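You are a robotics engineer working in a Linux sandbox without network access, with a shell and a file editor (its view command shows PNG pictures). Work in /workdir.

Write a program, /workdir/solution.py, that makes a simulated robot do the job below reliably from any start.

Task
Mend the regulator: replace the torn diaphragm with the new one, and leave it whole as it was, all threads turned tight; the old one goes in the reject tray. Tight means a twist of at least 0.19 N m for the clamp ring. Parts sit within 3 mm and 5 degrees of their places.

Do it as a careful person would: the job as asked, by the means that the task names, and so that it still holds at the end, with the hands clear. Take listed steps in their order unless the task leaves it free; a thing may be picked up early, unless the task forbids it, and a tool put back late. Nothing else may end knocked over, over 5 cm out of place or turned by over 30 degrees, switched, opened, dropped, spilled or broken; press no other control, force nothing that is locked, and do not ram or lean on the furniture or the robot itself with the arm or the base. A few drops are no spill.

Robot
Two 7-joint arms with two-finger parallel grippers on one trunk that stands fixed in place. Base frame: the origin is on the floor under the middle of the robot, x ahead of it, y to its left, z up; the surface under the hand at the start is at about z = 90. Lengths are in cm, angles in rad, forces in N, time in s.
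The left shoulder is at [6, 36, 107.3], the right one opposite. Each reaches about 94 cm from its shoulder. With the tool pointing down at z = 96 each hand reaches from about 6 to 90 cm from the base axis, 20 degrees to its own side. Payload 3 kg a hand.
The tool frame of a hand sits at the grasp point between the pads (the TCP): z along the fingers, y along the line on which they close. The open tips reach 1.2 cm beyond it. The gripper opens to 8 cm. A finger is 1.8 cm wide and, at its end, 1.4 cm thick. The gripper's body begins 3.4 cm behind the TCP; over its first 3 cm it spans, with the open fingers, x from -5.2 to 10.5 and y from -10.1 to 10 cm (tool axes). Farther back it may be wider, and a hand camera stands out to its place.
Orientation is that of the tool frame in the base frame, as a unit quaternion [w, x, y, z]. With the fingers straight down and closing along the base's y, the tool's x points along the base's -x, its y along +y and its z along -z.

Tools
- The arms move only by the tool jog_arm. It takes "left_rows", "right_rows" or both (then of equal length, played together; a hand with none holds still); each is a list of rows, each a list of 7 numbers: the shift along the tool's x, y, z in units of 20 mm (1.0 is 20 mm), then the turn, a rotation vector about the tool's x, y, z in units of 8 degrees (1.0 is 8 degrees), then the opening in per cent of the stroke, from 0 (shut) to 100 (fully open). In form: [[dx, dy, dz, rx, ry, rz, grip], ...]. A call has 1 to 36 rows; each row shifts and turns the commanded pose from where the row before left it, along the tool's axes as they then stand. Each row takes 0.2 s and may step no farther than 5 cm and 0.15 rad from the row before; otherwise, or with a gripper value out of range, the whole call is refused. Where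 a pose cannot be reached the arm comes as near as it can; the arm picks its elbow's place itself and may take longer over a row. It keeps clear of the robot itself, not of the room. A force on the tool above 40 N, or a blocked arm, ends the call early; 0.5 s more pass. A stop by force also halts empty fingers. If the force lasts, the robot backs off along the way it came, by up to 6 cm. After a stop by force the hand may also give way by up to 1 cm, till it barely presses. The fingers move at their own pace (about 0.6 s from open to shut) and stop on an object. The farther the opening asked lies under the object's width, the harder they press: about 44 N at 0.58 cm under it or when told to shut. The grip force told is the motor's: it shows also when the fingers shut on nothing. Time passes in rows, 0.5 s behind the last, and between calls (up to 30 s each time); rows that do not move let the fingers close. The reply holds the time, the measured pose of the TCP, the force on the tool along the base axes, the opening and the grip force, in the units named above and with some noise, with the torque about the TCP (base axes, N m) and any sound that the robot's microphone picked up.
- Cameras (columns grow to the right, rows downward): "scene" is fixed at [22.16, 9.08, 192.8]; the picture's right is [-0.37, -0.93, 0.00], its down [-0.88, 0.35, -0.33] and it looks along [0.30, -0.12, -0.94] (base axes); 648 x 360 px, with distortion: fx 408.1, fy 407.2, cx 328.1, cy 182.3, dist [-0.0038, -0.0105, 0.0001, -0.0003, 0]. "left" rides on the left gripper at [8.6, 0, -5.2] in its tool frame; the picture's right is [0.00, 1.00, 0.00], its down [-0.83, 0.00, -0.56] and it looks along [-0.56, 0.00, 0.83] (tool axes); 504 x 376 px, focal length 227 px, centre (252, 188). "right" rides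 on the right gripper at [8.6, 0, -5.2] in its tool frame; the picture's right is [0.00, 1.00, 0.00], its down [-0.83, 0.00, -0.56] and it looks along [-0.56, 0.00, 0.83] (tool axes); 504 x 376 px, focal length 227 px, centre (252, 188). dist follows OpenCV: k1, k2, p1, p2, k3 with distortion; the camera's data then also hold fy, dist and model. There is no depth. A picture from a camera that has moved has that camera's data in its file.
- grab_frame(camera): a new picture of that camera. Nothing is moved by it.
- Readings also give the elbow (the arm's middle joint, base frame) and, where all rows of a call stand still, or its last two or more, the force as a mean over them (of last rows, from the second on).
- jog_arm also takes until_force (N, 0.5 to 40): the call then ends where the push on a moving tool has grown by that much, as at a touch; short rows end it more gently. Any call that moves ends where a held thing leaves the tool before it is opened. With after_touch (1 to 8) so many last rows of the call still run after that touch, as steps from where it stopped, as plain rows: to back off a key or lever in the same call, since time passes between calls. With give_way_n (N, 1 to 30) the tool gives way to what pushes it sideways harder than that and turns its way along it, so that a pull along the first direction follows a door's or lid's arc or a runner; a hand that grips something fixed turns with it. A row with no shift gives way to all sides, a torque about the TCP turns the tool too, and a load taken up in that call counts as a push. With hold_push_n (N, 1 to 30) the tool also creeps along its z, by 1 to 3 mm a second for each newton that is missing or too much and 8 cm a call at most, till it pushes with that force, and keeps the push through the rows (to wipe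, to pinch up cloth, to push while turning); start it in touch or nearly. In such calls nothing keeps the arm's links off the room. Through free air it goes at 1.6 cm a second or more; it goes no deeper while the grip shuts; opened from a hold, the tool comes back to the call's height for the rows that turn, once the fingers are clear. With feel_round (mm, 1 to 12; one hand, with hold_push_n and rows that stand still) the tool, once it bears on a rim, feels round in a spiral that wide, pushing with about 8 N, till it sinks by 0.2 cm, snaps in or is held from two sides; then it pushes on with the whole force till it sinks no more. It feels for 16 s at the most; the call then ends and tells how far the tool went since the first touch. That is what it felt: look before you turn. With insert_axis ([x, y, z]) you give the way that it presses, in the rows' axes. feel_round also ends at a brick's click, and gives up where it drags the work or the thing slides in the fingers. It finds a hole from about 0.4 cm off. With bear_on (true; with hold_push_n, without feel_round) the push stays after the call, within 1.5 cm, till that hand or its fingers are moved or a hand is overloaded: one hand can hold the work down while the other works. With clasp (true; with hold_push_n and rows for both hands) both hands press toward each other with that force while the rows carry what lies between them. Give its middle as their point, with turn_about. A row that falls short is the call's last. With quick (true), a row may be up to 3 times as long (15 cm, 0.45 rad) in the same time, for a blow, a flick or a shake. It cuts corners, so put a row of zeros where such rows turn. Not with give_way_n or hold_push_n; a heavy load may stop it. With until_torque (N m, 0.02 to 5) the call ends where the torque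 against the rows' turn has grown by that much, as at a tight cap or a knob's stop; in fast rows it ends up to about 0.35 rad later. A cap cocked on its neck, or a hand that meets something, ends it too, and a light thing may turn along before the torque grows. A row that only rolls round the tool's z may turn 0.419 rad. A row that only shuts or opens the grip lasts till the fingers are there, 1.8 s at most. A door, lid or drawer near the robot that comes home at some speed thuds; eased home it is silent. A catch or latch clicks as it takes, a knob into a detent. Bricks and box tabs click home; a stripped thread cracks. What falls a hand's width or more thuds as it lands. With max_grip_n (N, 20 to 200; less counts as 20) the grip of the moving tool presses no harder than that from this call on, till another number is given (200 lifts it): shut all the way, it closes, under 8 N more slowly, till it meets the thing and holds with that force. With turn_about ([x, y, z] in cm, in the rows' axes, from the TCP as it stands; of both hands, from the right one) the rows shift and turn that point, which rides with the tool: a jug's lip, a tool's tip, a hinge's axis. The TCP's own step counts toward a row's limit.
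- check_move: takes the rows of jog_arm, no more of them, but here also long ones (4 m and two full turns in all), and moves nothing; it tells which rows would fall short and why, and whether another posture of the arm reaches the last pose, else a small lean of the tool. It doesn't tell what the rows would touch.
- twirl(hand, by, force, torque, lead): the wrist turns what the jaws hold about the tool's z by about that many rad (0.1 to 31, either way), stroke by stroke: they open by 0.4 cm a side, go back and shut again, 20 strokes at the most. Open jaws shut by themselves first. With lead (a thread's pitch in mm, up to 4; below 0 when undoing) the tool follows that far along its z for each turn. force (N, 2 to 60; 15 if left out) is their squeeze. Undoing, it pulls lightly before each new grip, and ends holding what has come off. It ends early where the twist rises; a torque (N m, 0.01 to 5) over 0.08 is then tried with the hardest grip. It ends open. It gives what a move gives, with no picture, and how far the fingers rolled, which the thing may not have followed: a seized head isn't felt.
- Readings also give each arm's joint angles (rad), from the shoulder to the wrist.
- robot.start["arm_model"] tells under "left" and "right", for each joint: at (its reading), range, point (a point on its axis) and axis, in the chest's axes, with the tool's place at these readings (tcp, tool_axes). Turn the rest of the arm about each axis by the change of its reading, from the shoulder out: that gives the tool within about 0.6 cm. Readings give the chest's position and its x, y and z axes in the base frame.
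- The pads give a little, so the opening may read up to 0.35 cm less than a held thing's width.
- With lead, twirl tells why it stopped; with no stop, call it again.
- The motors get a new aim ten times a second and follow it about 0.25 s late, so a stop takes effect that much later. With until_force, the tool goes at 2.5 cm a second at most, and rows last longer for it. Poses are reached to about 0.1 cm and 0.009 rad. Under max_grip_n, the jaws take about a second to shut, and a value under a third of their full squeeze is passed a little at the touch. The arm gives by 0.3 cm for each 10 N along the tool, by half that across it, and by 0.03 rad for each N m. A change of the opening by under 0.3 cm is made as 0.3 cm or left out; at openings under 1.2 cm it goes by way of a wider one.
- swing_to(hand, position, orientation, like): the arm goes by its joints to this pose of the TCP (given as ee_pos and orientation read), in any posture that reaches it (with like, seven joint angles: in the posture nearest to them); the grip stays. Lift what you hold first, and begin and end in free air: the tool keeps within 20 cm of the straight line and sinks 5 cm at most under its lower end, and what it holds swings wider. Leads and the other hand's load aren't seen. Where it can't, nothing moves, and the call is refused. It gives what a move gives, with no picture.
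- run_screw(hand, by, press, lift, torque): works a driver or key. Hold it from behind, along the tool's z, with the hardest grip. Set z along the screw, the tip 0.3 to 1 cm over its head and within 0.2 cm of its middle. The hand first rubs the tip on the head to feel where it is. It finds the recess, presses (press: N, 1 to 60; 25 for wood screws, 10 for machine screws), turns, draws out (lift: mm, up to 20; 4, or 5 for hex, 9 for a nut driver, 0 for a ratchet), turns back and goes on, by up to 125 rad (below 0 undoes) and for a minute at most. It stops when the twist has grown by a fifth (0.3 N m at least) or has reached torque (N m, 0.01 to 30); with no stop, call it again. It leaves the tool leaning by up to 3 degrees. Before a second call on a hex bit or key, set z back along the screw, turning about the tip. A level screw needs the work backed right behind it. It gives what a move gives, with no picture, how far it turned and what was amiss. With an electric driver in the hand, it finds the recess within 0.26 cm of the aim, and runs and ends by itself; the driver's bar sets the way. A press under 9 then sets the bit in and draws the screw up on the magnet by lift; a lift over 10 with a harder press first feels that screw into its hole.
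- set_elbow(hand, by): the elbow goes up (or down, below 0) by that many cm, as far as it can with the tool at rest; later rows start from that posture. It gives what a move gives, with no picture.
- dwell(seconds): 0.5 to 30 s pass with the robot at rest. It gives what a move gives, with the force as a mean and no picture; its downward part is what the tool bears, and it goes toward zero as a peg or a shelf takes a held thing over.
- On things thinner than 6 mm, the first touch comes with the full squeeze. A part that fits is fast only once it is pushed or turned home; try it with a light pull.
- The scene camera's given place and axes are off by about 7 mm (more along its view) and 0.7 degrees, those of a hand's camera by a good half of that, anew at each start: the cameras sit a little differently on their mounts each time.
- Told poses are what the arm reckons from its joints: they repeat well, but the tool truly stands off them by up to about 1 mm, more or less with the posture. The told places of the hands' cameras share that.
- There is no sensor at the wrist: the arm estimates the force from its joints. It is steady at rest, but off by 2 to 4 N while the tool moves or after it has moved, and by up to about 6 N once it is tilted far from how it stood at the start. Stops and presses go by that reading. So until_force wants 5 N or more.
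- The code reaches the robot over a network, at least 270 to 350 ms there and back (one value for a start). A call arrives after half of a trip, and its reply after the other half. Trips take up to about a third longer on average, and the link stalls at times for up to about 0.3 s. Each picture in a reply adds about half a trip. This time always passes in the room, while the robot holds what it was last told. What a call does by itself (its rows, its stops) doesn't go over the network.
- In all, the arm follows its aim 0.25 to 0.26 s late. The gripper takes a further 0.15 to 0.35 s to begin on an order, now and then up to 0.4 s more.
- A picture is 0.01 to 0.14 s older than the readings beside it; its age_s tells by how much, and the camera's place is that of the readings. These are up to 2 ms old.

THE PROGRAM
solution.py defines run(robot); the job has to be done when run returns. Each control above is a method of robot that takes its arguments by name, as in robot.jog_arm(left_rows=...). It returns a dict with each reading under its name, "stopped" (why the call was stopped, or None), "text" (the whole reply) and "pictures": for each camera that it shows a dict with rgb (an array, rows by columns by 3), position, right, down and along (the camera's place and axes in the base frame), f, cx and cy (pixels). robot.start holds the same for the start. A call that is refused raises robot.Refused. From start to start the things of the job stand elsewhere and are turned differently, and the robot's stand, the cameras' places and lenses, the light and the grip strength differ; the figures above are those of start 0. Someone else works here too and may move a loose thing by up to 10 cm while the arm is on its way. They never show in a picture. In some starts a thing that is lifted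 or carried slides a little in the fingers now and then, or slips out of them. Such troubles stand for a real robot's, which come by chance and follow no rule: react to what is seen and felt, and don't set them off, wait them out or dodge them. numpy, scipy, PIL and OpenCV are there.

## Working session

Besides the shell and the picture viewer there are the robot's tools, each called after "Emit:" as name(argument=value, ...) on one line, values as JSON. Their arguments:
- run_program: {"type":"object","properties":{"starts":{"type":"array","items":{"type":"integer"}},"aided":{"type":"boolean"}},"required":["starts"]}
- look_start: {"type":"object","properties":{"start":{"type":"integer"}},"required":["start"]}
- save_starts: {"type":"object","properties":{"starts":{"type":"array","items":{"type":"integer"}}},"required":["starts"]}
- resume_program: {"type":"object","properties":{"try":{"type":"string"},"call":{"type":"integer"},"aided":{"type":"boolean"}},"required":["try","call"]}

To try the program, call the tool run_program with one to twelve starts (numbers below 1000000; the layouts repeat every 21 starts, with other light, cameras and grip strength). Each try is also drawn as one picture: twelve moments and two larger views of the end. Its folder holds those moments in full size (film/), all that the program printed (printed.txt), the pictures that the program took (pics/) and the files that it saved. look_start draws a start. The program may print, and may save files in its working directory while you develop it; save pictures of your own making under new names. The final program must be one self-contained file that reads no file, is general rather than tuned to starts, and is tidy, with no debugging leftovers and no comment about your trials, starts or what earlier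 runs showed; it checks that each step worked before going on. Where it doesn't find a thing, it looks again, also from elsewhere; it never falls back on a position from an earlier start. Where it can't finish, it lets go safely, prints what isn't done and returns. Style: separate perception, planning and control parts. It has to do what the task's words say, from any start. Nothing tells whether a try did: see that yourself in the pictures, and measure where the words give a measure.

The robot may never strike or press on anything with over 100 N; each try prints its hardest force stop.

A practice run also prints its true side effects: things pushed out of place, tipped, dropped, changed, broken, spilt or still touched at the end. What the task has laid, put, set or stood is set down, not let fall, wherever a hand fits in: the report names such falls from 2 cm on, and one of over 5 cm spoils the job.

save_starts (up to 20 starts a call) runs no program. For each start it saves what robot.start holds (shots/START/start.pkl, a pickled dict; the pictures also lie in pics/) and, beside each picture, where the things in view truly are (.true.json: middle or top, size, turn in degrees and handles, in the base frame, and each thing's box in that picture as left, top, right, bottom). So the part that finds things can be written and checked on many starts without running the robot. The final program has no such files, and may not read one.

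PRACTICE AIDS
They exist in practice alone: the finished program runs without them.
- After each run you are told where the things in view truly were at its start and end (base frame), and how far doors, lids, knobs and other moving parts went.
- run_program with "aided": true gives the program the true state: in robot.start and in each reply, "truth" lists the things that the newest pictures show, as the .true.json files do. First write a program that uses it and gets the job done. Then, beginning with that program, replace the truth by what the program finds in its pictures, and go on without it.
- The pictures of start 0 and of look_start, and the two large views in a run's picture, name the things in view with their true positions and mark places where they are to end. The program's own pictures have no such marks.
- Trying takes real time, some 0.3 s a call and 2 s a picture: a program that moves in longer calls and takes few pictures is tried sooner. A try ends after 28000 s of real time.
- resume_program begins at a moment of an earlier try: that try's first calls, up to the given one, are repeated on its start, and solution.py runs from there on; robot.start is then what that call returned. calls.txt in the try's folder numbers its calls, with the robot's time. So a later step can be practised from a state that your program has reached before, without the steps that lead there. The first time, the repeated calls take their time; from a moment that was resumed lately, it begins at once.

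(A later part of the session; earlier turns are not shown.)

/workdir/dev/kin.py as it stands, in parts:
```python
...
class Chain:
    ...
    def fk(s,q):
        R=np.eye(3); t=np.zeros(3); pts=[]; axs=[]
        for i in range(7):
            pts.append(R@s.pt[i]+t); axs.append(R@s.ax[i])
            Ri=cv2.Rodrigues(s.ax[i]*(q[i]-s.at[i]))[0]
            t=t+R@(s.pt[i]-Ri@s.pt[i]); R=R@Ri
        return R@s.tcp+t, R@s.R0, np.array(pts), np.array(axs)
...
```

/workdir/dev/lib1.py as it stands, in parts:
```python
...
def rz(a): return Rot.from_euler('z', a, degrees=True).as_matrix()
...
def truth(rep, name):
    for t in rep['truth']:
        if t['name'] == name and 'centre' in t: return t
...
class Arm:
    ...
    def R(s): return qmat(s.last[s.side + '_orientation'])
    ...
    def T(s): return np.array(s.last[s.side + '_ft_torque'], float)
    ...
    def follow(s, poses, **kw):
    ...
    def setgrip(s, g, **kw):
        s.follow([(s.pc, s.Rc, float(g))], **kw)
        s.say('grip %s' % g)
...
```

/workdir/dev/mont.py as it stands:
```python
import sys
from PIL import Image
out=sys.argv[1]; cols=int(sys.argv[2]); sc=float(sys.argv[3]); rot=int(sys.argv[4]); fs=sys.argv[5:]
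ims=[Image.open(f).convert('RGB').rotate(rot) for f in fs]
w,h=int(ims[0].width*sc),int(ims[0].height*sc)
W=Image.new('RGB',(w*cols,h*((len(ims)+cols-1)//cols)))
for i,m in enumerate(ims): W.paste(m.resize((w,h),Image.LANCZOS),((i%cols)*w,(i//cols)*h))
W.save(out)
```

Emit:
resume_program(try="016_start0", call=699, aided=true)

```text
start 0: the program ran to its end; ended at 1585 s after 114 calls; force stops 0; side effects: reg ring is still touched; picture: runs/017_start0/film.png
truly, at the start (base frame, cm): new diaphragm middle [50.9, -16.9, 90.9], turned 58.0 degrees; regulator bonnet middle [60.0, -3.0, 102.0], turned -90.0 degrees; clamp ring middle [60.0, -3.0, 98.4], turned -90.0 degrees; reject tray top [53.0, 22.0, 90.4], turned -90.0 degrees; height gauge slider middle [95.1, 30.0, 112.7], slid to 0.0 (shut 0.0, open 12.9); leaflet middle [81.6, -27.4, 103.3], turned -97.0 degrees; reject tray middle [53.0, 22.0, 91.5], turned -90.0 degrees; cylinder piston middle [71.0, 34.0, 91.5], turned -90.0 degrees; brass test block middle [70.0, 45.0, 91.8], turned -110.0 degrees
truly, at the end (base frame, cm): regulator bonnet middle [60.0, -3.0, 102.0], turned -97.0 degrees; clamp ring middle [60.0, -3.0, 98.4], turned -26.0 degrees; torn diaphragm middle [48.0, -10.0, 90.9], turned 0.0 degrees; reject tray top [53.0, 22.0, 90.4], turned -90.0 degrees; reject tray middle [53.0, 22.0, 91.5], turned -90.0 degrees; leaflet middle [81.6, -27.4, 103.3], turned -97.0 degrees; cylinder piston middle [71.0, 34.0, 91.5], turned -90.0 degrees
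truly, parts that move: height gauge slider slides from 0 (shut) to 129 (open) mm: 0 at the start, 0 to 0 on the way, 0 at the end
0.26] F [-0.7 -0.7  0.9] yaw -42.0 [] []
d -2.0 az -1.52 T [-0.04 -0.09  0.47] F [ 0.8 -1.6  1.3] yaw -43.0 [] []
d -2.5 az -1.73 T [-0.1  -0.12  0.38] F [ 0.6 -1.4  1. ] yaw -43.0 [] []
d -3.0 az -2.14 T [-0.22 -0.16  0.49] F [ 1.2 -1.7  1. ] yaw -43.0 [] []
d -3.5 az -2.94 T [-0.23 -0.09  0.52] F [ 1.9 -1.5  1. ] yaw -43.0 [] []
d -4.0 az -3.50 T [-0.21 -0.17  0.35] F [ 1.1 -0.6  0.3] yaw -44.0 [] []
d -4.5 az -4.05 T [-0.17 -0.12  0.51] F [ 2.2 -1.3  0.7] yaw -44.0 [] []
d -5.0 az -4.65 T [-0.2  -0.14  0.44] F [ 2.2 -0.7  0.3] yaw -44.0 [] []
d -5.5 az -5.26 T [-0.15 -0.14  0.38] F [ 1.5 -0.5  0.5] yaw -45.0 [] []
d -6.0 az -5.29 T [-0.23 -0.14  0.38] F [ 1.7 -0.4  0.4] yaw -45.0 [] []
d -6.5 az -5.88 T [-0.18 -0.23  0.44] F [ 1.2 -1.   0. ] yaw -45.0 [] []
d -7.0 az -6.31 T [-0.23 -0.25  0.48] F [ 1.6 -1.5  0.7] yaw -45.0 [] []
d -7.5 az -6.85 T [-0.09 -0.12  0.39] F [ 0.6 -1.8  1. ] yaw -45.0 [] []
d -8.0 az -7.44 T [-0.14 -0.27  0.42] F [ 0.6 -1.7 -0.6] yaw -46.0 [] []
d -7.0 az -7.30 T [-0.13 -0.27 -0.09] F [-0.2 -0.1 -0.4] yaw -46.0 [] []
d -6.0 az -6.40 T [-0.07 -0.24 -0.02] F [ 0.2 -0.4 -0.3] yaw -45.0 [] []
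d -5.0 az -5.45 T [-0.1  -0.14 -0.18] F [-1.1  1.1  0.3] yaw -44.0 [] []
d -4.0 az -4.42 T [-0.2  -0.26 -0.1 ] F [-0.4  0.7  0.7] yaw -43.0 [] []
d -3.0 az -3.34 T [ 0.01 -0.1  -0.1 ] F [-2.1  0.9  0.5] yaw -42.0 [] []
d -2.0 az -2.34 T [ 0.04 -0.21 -0.19] F [-2.6  0.2  0.8] yaw -41.0 [] []
d -1.0 az -1.30 T [-0.13 -0.23 -0.15] F [-1.1  0.3  0.9] yaw -40.0 [] []
d 0.0 az -0.14 T [-0.39 -0.28 -0.26] F [-1.9  2.6  0.9] yaw -39.0 [] []
d 1.0 az 0.41 T [-0.21 -0.21 -0.16] F [-0.8  1.6  0.9] yaw -38.0 [] []
d 2.0 az 1.69 T [-0.28 -0.2  -0.11] F [-0.7  1.7  0.8] yaw -37.0 [] []
d 3.0 az 2.73 T [-0.33 -0.32 -0.15] F [-1.   1.5  0.5] yaw -36.0 [] []
d 4.0 az 3.85 T [-0.32 -0.39 -0.17] F [-0.9  1.4  0.3] yaw -35.0 [] []
d 5.0 az 4.53 T [-0.31 -0.32 -0.12] F [-0.6  1.5  0.2] yaw -35.0 [] []
d 6.0 az 5.65 T [-0.13 -0.34 -0.05] F [-0.5  0.8 -0.2] yaw -33.0 [] []
d 7.0 az 6.28 T [-0.27 -0.36 -0.05] F [-0.5  0.9 -0.1] yaw -33.0 [] []
d 8.0 az 8.03 T [-0.1  -0.32 -0.05] F [-0.7  1.6 -0.3] yaw -31.0 [] []
d 9.0 az 8.67 T [-0.31 -0.4  -0.05] F [-0.6  1.7 -0.8] yaw -31.0 [] []
d 10.0 az 9.81 T [-0.22 -0.32  0.01] F [-0.4  1.1 -0.6] yaw -29.0 [] []
d 11.0 az 10.69 T [-0.12 -0.35 -0.01] F [ 0.8  1.5 -0.7] yaw -29.0 [] []
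d 12.0 az 12.03 T [-0.17 -0.31  0.02] F [0.7 1.5 0. ] yaw -27.0 [] []
d 13.0 az 12.83 T [-0.12 -0.3  -0.08] F [-0.6  1.   0.3] yaw -26.0 [] []
```

```bash
cd /workdir; head -8 runs/017_start0/printed.txt | cut -c1-200
```

```text
[60.02 -3.   98.82] 30.82663329580009
d 0.0 az 0.00 T [ 0.03 -0.05 -0.05] F [-0.7  1.3  0.5] yaw -41.0 [] []
d -0.5 az 0.00 T [ 0.01 -0.08  0.11] F [-0.3 -0.1  0.4] yaw -42.0 [] []
d -1.0 az -0.19 T [ 0.05 -0.11  0.31] F [-0.3 -1.   0.3] yaw -42.0 [] []
d -1.5 az -0.97 T [-0.01 -0.1   0.26] F [-0.7 -0.7  0.9] yaw -42.0 [] []
d -2.0 az -1.52 T [-0.04 -0.09  0.47] F [ 0.8 -1.6  1.3] yaw -43.0 [] []
d -2.5 az -1.73 T [-0.1  -0.12  0.38] F [ 0.6 -1.4  1. ] yaw -43.0 [] []
d -3.0 az -2.14 T [-0.22 -0.16  0.49] F [ 1.2 -1.7  1. ] yaw -43.0 [] []
```

```bash
cd /workdir; cat > dev/e13.py <<'EOF'
def run(robot):
    a = Arm(robot, 'left')
    a.grip = 0
    c = a.p + a.R[:, 2] * 0.34
    z = a.R[:, 2]; az0 = np.degrees(np.arctan2(z[1], z[0]))
    print(c, az0)
    R0 = a.R; p0 = a.p
    def at(d, g=None): return (c + rz(d) @ (p0 - c), rz(d) @ R0, a.grip if g is None else g)
    def rd(t):
        a.last = robot.dwell(seconds=0.6)
        z = a.R[:, 2]
        rep = robot.grab_frame(camera='left')
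        print(t, 'az %.2f' % (np.degrees(np.arctan2(z[1], z[0])) - az0), 'T', a.T[2], 'yaw', truth(rep, 'clamp ring')['yaw'], a.w, a.last['left_grip_force'], snd)
    for d in list(np.arange(0, -41, -2.)):
        a.follow([at(d)] * 2)
        snd = [x for x in a.last['text'].split('\n') if not x.startswith(('left', 'right', 'time', 'chest'))]
        rd('d %.1f' % d)
    a.setgrip(90)
    a.follow([at(x) for x in np.linspace(-40, 0, 8)])
    rd('open')
    a.setgrip(0, max_grip_n=200)
    for d in list(np.arange(0, -31, -2.)):
        a.follow([at(d)] * 2)
        snd = [x for x in a.last['text'].split('\n') if not x.startswith(('left', 'right', 'time', 'chest'))]
        rd('d %.1f' % d)
EOF
cat dev/lib1.py dev/e13.py > solution.py
```

```text
(no output)
```

Emit:
resume_program(try="016_start0", call=699, aided=true)

```text
start 0: the program ran to its end; ended at 1590 s after 116 calls; force stops 0; side effects: reg ring is still touched; picture: runs/018_start0/film.png
truly, at the start (base frame, cm): new diaphragm middle [50.9, -16.9, 90.9], turned 58.0 degrees; regulator bonnet middle [60.0, -3.0, 102.0], turned -90.0 degrees; clamp ring middle [60.0, -3.0, 98.4], turned -90.0 degrees; reject tray top [53.0, 22.0, 90.4], turned -90.0 degrees; height gauge slider middle [95.1, 30.0, 112.7], slid to 0.0 (shut 0.0, open 12.9); leaflet middle [81.6, -27.4, 103.3], turned -97.0 degrees; reject tray middle [53.0, 22.0, 91.5], turned -90.0 degrees; cylinder piston middle [71.0, 34.0, 91.5], turned -90.0 degrees; brass test block middle [70.0, 45.0, 91.8], turned -110.0 degrees
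truly, at the end (base frame, cm): regulator bonnet middle [60.0, -3.0, 102.0], turned -97.0 degrees; clamp ring middle [60.0, -3.0, 98.4], turned -50.0 degrees; torn diaphragm middle [48.0, -10.0, 90.9], turned 0.0 degrees; reject tray top [53.0, 22.0, 90.4], turned -90.0 degrees; reject tray middle [53.0, 22.0, 91.5], turned -90.0 degrees; leaflet middle [81.6, -27.4, 103.3], turned -97.0 degrees; cylinder piston middle [71.0, 34.0, 91.5], turned -90.0 degrees
truly, parts that move: height gauge slider slides from 0 (shut) to 129 (open) mm: 0 at the start, 0 to 0 on the way, 0 at the end
[60.02 -3.   98.82] 30.82663329580009
d 0.0 az 0.00 T -0.06 yaw -41.0 5.96 21.2 []
d -2.0 az -1.12 T 0.42 yaw -43.0 5.96 21.5 []
d -4.0 az -3.29 T 0.27 yaw -45.0 5.96 21.6 []
d -6.0 az -5.22 T 0.35 yaw -47.0 5.96 21.5 []
d -8.0 az -7.39 T 0.36 yaw -49.0 5.96 21.4 []
d -10.0 az -9.31 T 0.39 yaw -50.0 5.96 21.2 []
d -12.0 az -11.26 T 0.55 yaw -50.0 5.92 26.1 []
d -14.0 az -13.01 T 0.68 yaw -50.0 5.92 25.7 []
d -16.0 az -15.02 T 0.21 yaw -50.0 5.92 26.2 []
d -18.0 az -16.69 T 0.77 yaw -50.0 5.92 26.0 []
d -20.0 az -19.46 T 0.26 yaw -50.0 5.92 26.2 []
d -22.0 az -20.96 T 0.47 yaw -50.0 5.96 26.5 []
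d -24.0 az -23.22 T 0.45 yaw -50.0 5.96 27.2 []
d -26.0 az -25.20 T 0.62 yaw -50.0 5.96 26.7 []
d -28.0 az -27.01 T 0.65 yaw -50.0 5.96 26.7 []
d -30.0 az -28.92 T 0.32 yaw -50.0 5.92 26.4 []
d -32.0 az -31.00 T 0.52 yaw -50.0 5.92 25.9 []
d -34.0 az -33.19 T 0.55 yaw -50.0 5.92 26.0 []
d -36.0 az -35.11 T 0.54 yaw -50.0 5.92 25.7 []
d -38.0 az -36.84 T 0.48 yaw -50.0 5.92 26.1 []
d -40.0 az -39.24 T 0.34 yaw -50.0 5.92 25.9 []
grip 90 l t 1532.3 p [59.73 -2.92 98.91] e [ 0.01  0.03 -0.05] er [0.  0.1 0.5] F [ 0.8 -0.2 -0.1] T [-0.05 -0.04 -0.02] w 7.22 gf 0.1  
open az 0.16 T -0.05 yaw -50.0 7.22 0.1 []
grip 0 l t 1538.6 p [59.73 -3.17 98.99] e [-0.03 -0.01  0.03] er [-0.1  0.1  0.2] F [0.3 0.  0.8] T [ 0.04  0.02 -0.04] w 5.92 gf 43.8  
d 0.0 az 0.16 T -0.06 yaw -50.0 5.92 43.5 []
d -2.0 az -0.84 T 0.49 yaw -50.0 5.92 43.4 []
d -4.0 az -2.39 T 0.61 yaw -50.0 5.92 44.1 []
d -6.0 az -5.10 T 0.83 yaw -50.0 5.92 44.2 []
d -8.0 az -6.93 T 0.89 yaw -50.0 5.92 43.6 []
d -10.0 az -9.25 T 0.17 yaw -50.0 5.92 43.4 []
d -12.0 az -10.92 T 0.86 yaw -50.0 5.92 42.9 []
d -14.0 az -12.53 T 0.79 yaw -50.0 5.92 43.7 []
d -16.0 az -14.42 T 0.43 yaw -50.0 5.92 42.7 []
d -18.0 az -16.88 T 1.09 yaw -50.0 5.92 42.9 []
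d -20.0 az -18.13 T 0.8 yaw -50.0 5.92 43.5 []
d -22.0 az -21.06 T 0.46 yaw -50.0 5.92 43.9 []
d -24.0 az -22.98 T 0.55 yaw -50.0 5.92 44.1 []
d -26.0 az -24.47 T 0.99 yaw -50.0 5.92 44.1 []
d -28.0 az -26.70 T 1.02 yaw -50.0 5.92 43.9 []
d -30.0 az -28.50 T 0.57 yaw -50.0 5.92 42.8 []
```

```bash
cd /workdir; cat runs/018_start0/printed.txt | cut -c1-200
```

```text
[60.02 -3.   98.82] 30.82663329580009
d 0.0 az 0.00 T -0.06 yaw -41.0 5.96 21.2 []
d -2.0 az -1.12 T 0.42 yaw -43.0 5.96 21.5 []
d -4.0 az -3.29 T 0.27 yaw -45.0 5.96 21.6 []
d -6.0 az -5.22 T 0.35 yaw -47.0 5.96 21.5 []
d -8.0 az -7.39 T 0.36 yaw -49.0 5.96 21.4 []
d -10.0 az -9.31 T 0.39 yaw -50.0 5.96 21.2 []
d -12.0 az -11.26 T 0.55 yaw -50.0 5.92 26.1 []
d -14.0 az -13.01 T 0.68 yaw -50.0 5.92 25.7 []
d -16.0 az -15.02 T 0.21 yaw -50.0 5.92 26.2 []
d -18.0 az -16.69 T 0.77 yaw -50.0 5.92 26.0 []
d -20.0 az -19.46 T 0.26 yaw -50.0 5.92 26.2 []
d -22.0 az -20.96 T 0.47 yaw -50.0 5.96 26.5 []
d -24.0 az -23.22 T 0.45 yaw -50.0 5.96 27.2 []
d -26.0 az -25.20 T 0.62 yaw -50.0 5.96 26.7 []
d -28.0 az -27.01 T 0.65 yaw -50.0 5.96 26.7 []
d -30.0 az -28.92 T 0.32 yaw -50.0 5.92 26.4 []
d -32.0 az -31.00 T 0.52 yaw -50.0 5.92 25.9 []
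d -34.0 az -33.19 T 0.55 yaw -50.0 5.92 26.0 []
d -36.0 az -35.11 T 0.54 yaw -50.0 5.92 25.7 []
d -38.0 az -36.84 T 0.48 yaw -50.0 5.92 26.1 []
d -40.0 az -39.24 T 0.34 yaw -50.0 5.92 25.9 []
grip 90 l t 1532.3 p [59.73 -2.92 98.91] e [ 0.01  0.03 -0.05] er [0.  0.1 0.5] F [ 0.8 -0.2 -0.1] T [-0.05 -0.04 -0.02] w 7.22 gf 0.1  
open az 0.16 T -0.05 yaw -50.0 7.22 0.1 []
grip 0 l t 1538.6 p [59.73 -3.17 98.99] e [-0.03 -0.01  0.03] er [-0.1  0.1  0.2] F [0.3 0.  0.8] T [ 0.04  0.02 -0.04] w 5.92 gf 43.8  
d 0.0 az 0.16 T -0.06 yaw -50.0 5.92 43.5 []
d -2.0 az -0.84 T 0.49 yaw -50.0 5.92 43.4 []
d -4.0 az -2.39 T 0.61 yaw -50.0 5.92 44.1 []
d -6.0 az -5.10 T 0.83 yaw -50.0 5.92 44.2 []
d -8.0 az -6.93 T 0.89 yaw -50.0 5.92 43.6 []
d -10.0 az -9.25 T 0.17 yaw -50.0 5.92 43.4 []
d -12.0 az -10.92 T 0.86 yaw -50.0 5.92 42.9 []
d -14.0 az -12.53 T 0.79 yaw -50.0 5.92 43.7 []
d -16.0 az -14.42 T 0.43 yaw -50.0 5.92 42.7 []
d -18.0 az -16.88 T 1.09 yaw -50.0 5.92 42.9 []
d -20.0 az -18.13 T 0.8 yaw -50.0 5.92 43.5 []
d -22.0 az -21.06 T 0.46 yaw -50.0 5.92 43.9 []
d -24.0 az -22.98 T 0.55 yaw -50.0 5.92 44.1 []
d -26.0 az -24.47 T 0.99 yaw -50.0 5.92 44.1 []
d -28.0 az -26.70 T 1.02 yaw -50.0 5.92 43.9 []
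d -30.0 az -28.50 T 0.57 yaw -50.0 5.92 42.8 []
```

```bash
cd /workdir; ls runs/009_start0/*.png runs/011_start0/*.png runs/003_start12/*.png runs/008_start0/*.png | xargs -n1 basename | tr '\n' ' '; cd runs; python3 ../dev/mont.py /tmp/m.png 3 1 180 003_start12/reg0.png 003_start12/dia0.png 009_start0/plate_held.png 009_start0/noplate0.png 009_start0/nothin0.png 009_start0/torn_held.png 011_start0/torn0.png 011_start0/torn_held.png 011_start0/empty0.png
```

```text
dia0.png film.png leaf0.png leaf1.png leaf2.png leaf3.png leaf4.png reg0.png reg1.png reg2.png b0.png b1.png b2.png b3.png b4.png b5.png film.png s0.png s1.png s2.png x.png empty0.png empty1.png film.png noplate0.png noplate1.png nothin0.png nothin1.png nowide0.png nowide1.png plate_held.png plate_put.png thin_held.png thin_put.png torn_held.png torn_put.png wide_held.png wide_put.png bonnet_under.png empty0.png empty1.png empty2.png film.png plate_under.png torn0.png torn1.png torn_held.png torn_under.png x.png 
```

View /tmp/m.png

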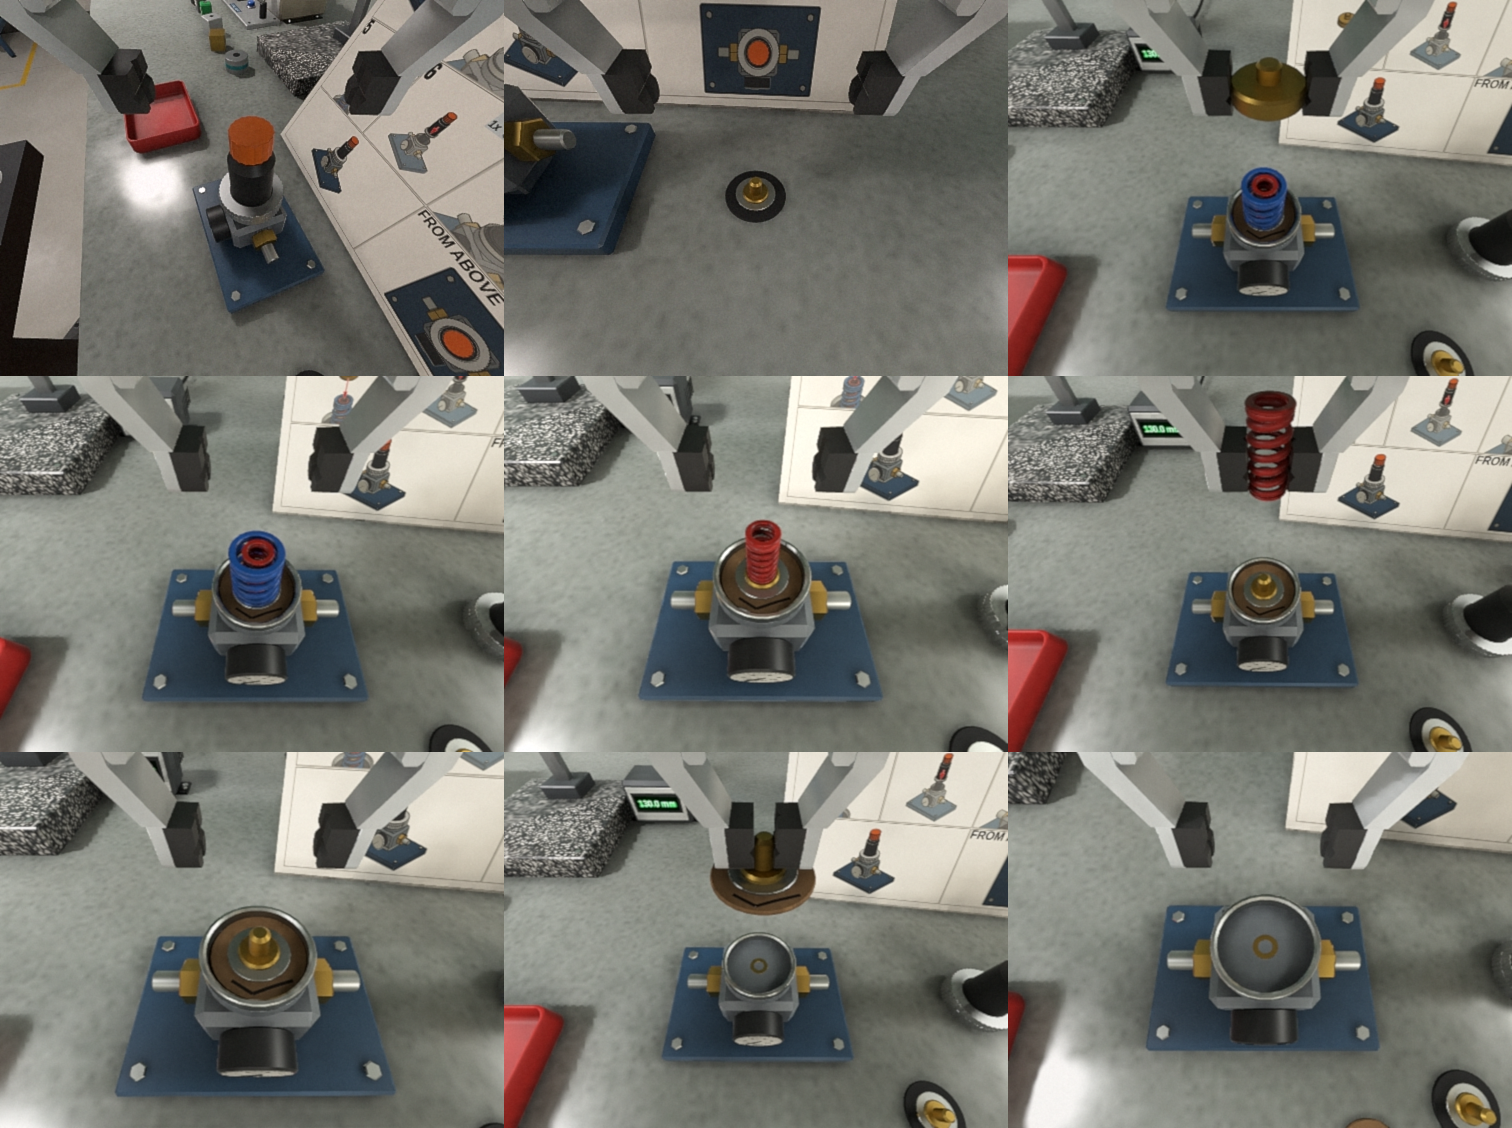

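```bash
cd /workdir; ls shots/0 shots/0/pics; python3 dev/mont.py /tmp/m.png 6 0.6 180 $(for i in $(seq 0 20); do ls shots/$i/pics/*right.png; done)
```

```text
shots/0:
pics
start.pkl

shots/0/pics:
000_left.json
000_left.png
000_left.true.json
000_right.json
000_right.png
000_right.true.json
000_scene.json
000_scene.png
000_scene.true.json
```

View /tmp/m.png

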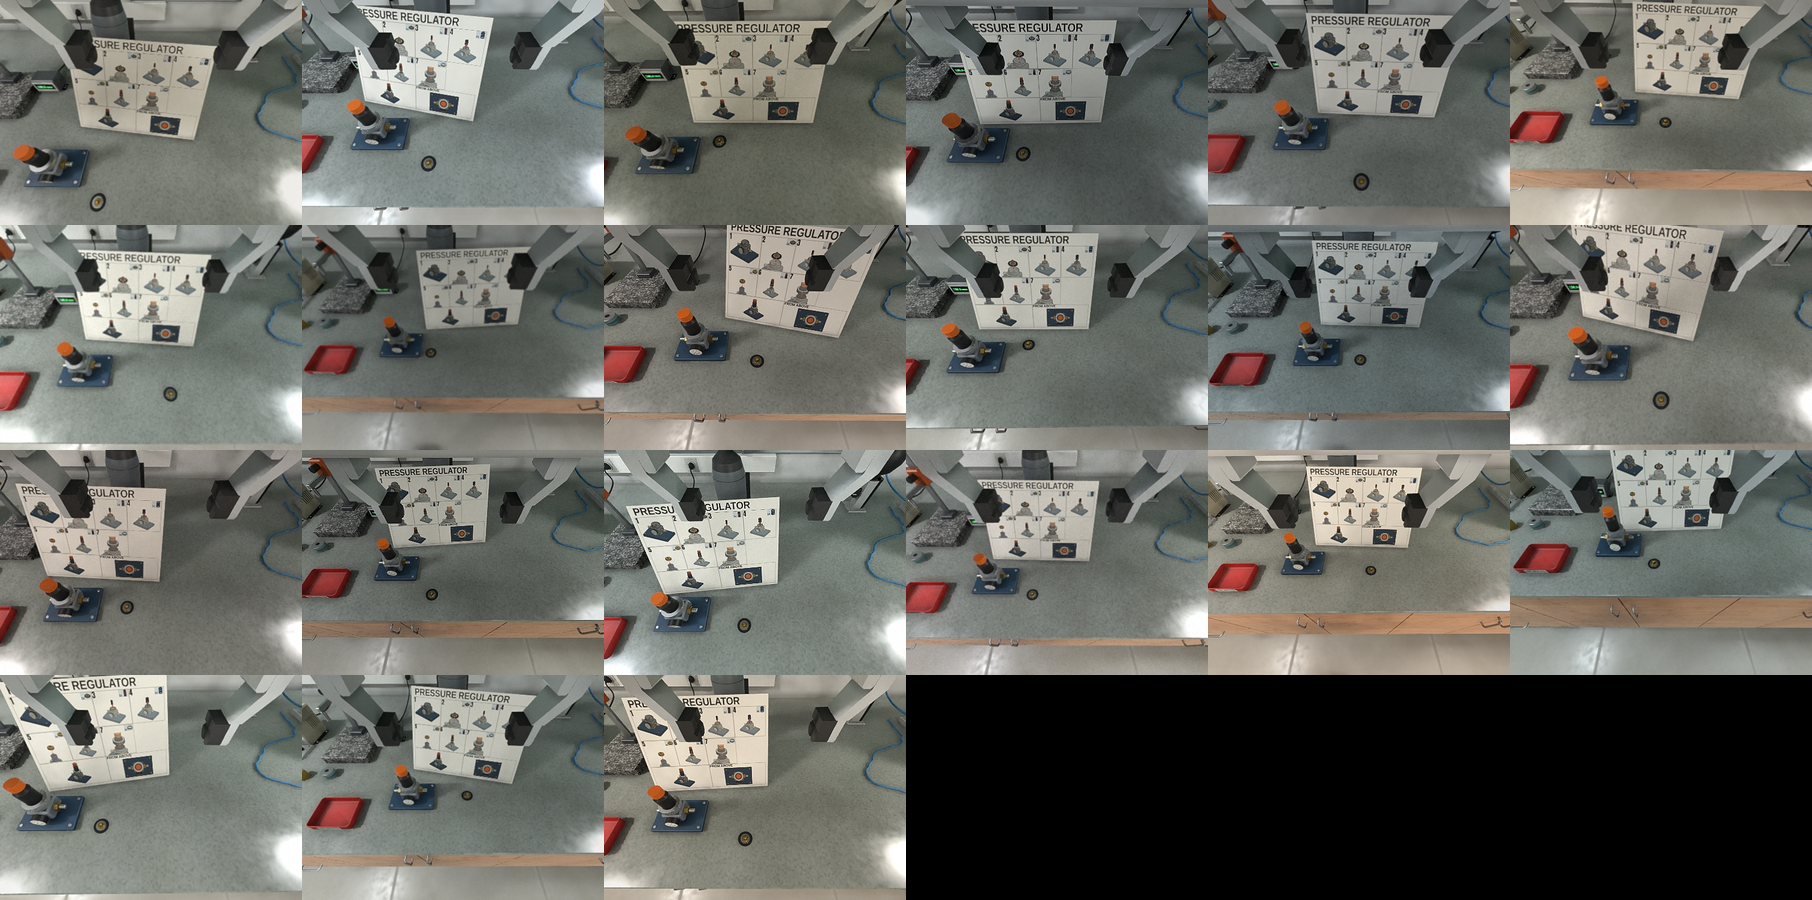

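```bash
cd /workdir/dev; cat > t1.py <<'EOF'
from kin import *
import json,glob
np.set_printoptions(precision=2,suppress=True,linewidth=170)
c=Chain('right')
P,R,pts,axs=c.fk(c.at)
print(pts,axs,c.rng,P,sep='\n')
from lib1 import top_R, side_R as sR
for i in range(21):
    s=pickle.load(open(f'/workdir/shots/{i}/start.pkl','rb'))
    T={}
    for f in glob.glob(f'/workdir/shots/{i}/pics/*.true.json'):
        d=json.load(open(f)); d=d if isinstance(d,list) else d.get('things',d)
        for t in d:
            if 'centre' in t: T[t['name']]=t
    print(i,s['chest position'],s['left_ee_pos'],s['right_ee_pos'],T['regulator bonnet']['centre'][:2],T['new diaphragm']['centre'][:2],T['leaflet']['centre'],T['leaflet']['yaw'],T['leaflet']['size'],T['reject tray']['yaw'])
print(s.keys())
EOF
python3 t1.py
```

```text
[[  6.   -36.   107.3 ]
 [  6.   -36.   107.3 ]
 [  4.15 -36.14 138.85]
 [ 12.36 -35.49 139.33]
 [ 49.36 -32.58 152.17]
 [ 49.36 -32.58 152.17]
 [ 58.14 -31.89 141.47]]
[[ 0.    0.    1.  ]
 [-0.07  1.    0.  ]
 [-0.06 -0.    1.  ]
 [-0.08  1.   -0.  ]
 [ 0.99  0.08  0.12]
 [-0.08  1.   -0.  ]
 [ 0.   -0.   -1.  ]]
[[-2.86  2.86]
 [-1.73  1.73]
 [-2.86  2.86]
 [ 0.1   3.04]
 [-2.86  2.86]
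 [-0.58  3.12]
 [-3.65  2.08]]
[ 58.14 -31.9  131.47]
0 [-0.01, -0.0, 107.31] [60.36, 26.55, 130.48] [58.13, -31.91, 131.46] [60.0, -3.0] [50.9, -16.9] [81.6, -27.4, 103.3] -97.0 [42.0, 19.3, 26.5] -90.0
1 [-0.01, 0.0, 107.3] [45.92, 15.75, 130.63] [48.83, -26.41, 126.57] [60.0, -3.0] [50.6, -19.1] [78.6, -14.7, 103.3] -103.0 [42.0, 19.3, 26.5] -90.0
2 [-0.01, -0.01, 107.31] [54.05, 21.48, 126.46] [55.92, -23.88, 127.46] [60.0, 2.0] [64.4, -12.2] [80.7, -23.3, 103.3] -91.0 [42.0, 19.3, 26.5] -90.0
3 [-0.01, 0.01, 107.3] [57.13, 28.78, 124.69] [62.92, -26.44, 126.0] [70.0, -3.0] [67.2, -16.5] [87.5, -21.1, 103.3] -89.0 [42.0, 19.3, 26.5] -90.0
4 [-0.01, -0.01, 107.31] [49.64, 14.86, 126.27] [58.87, -22.0, 127.38] [70.0, -3.0] [55.7, -22.3] [87.1, -27.9, 103.3] -92.0 [42.0, 19.3, 26.5] -90.0Traceback (most recent call last):
  File "/workdir/dev/t1.py", line 15, in <module>
    print(i,s['chest position'],s['left_ee_pos'],s['right_ee_pos'],T['regulator bonnet']['centre'][:2],T['new diaphragm']['centre'][:2],T['leaflet']['centre'],T['leaflet']['yaw'],T['leaflet']['size'],T['reject tray']['yaw'])
                                                                                                                                        ~^^^^^^^^^^^
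KeyError: 'leaflet'
```

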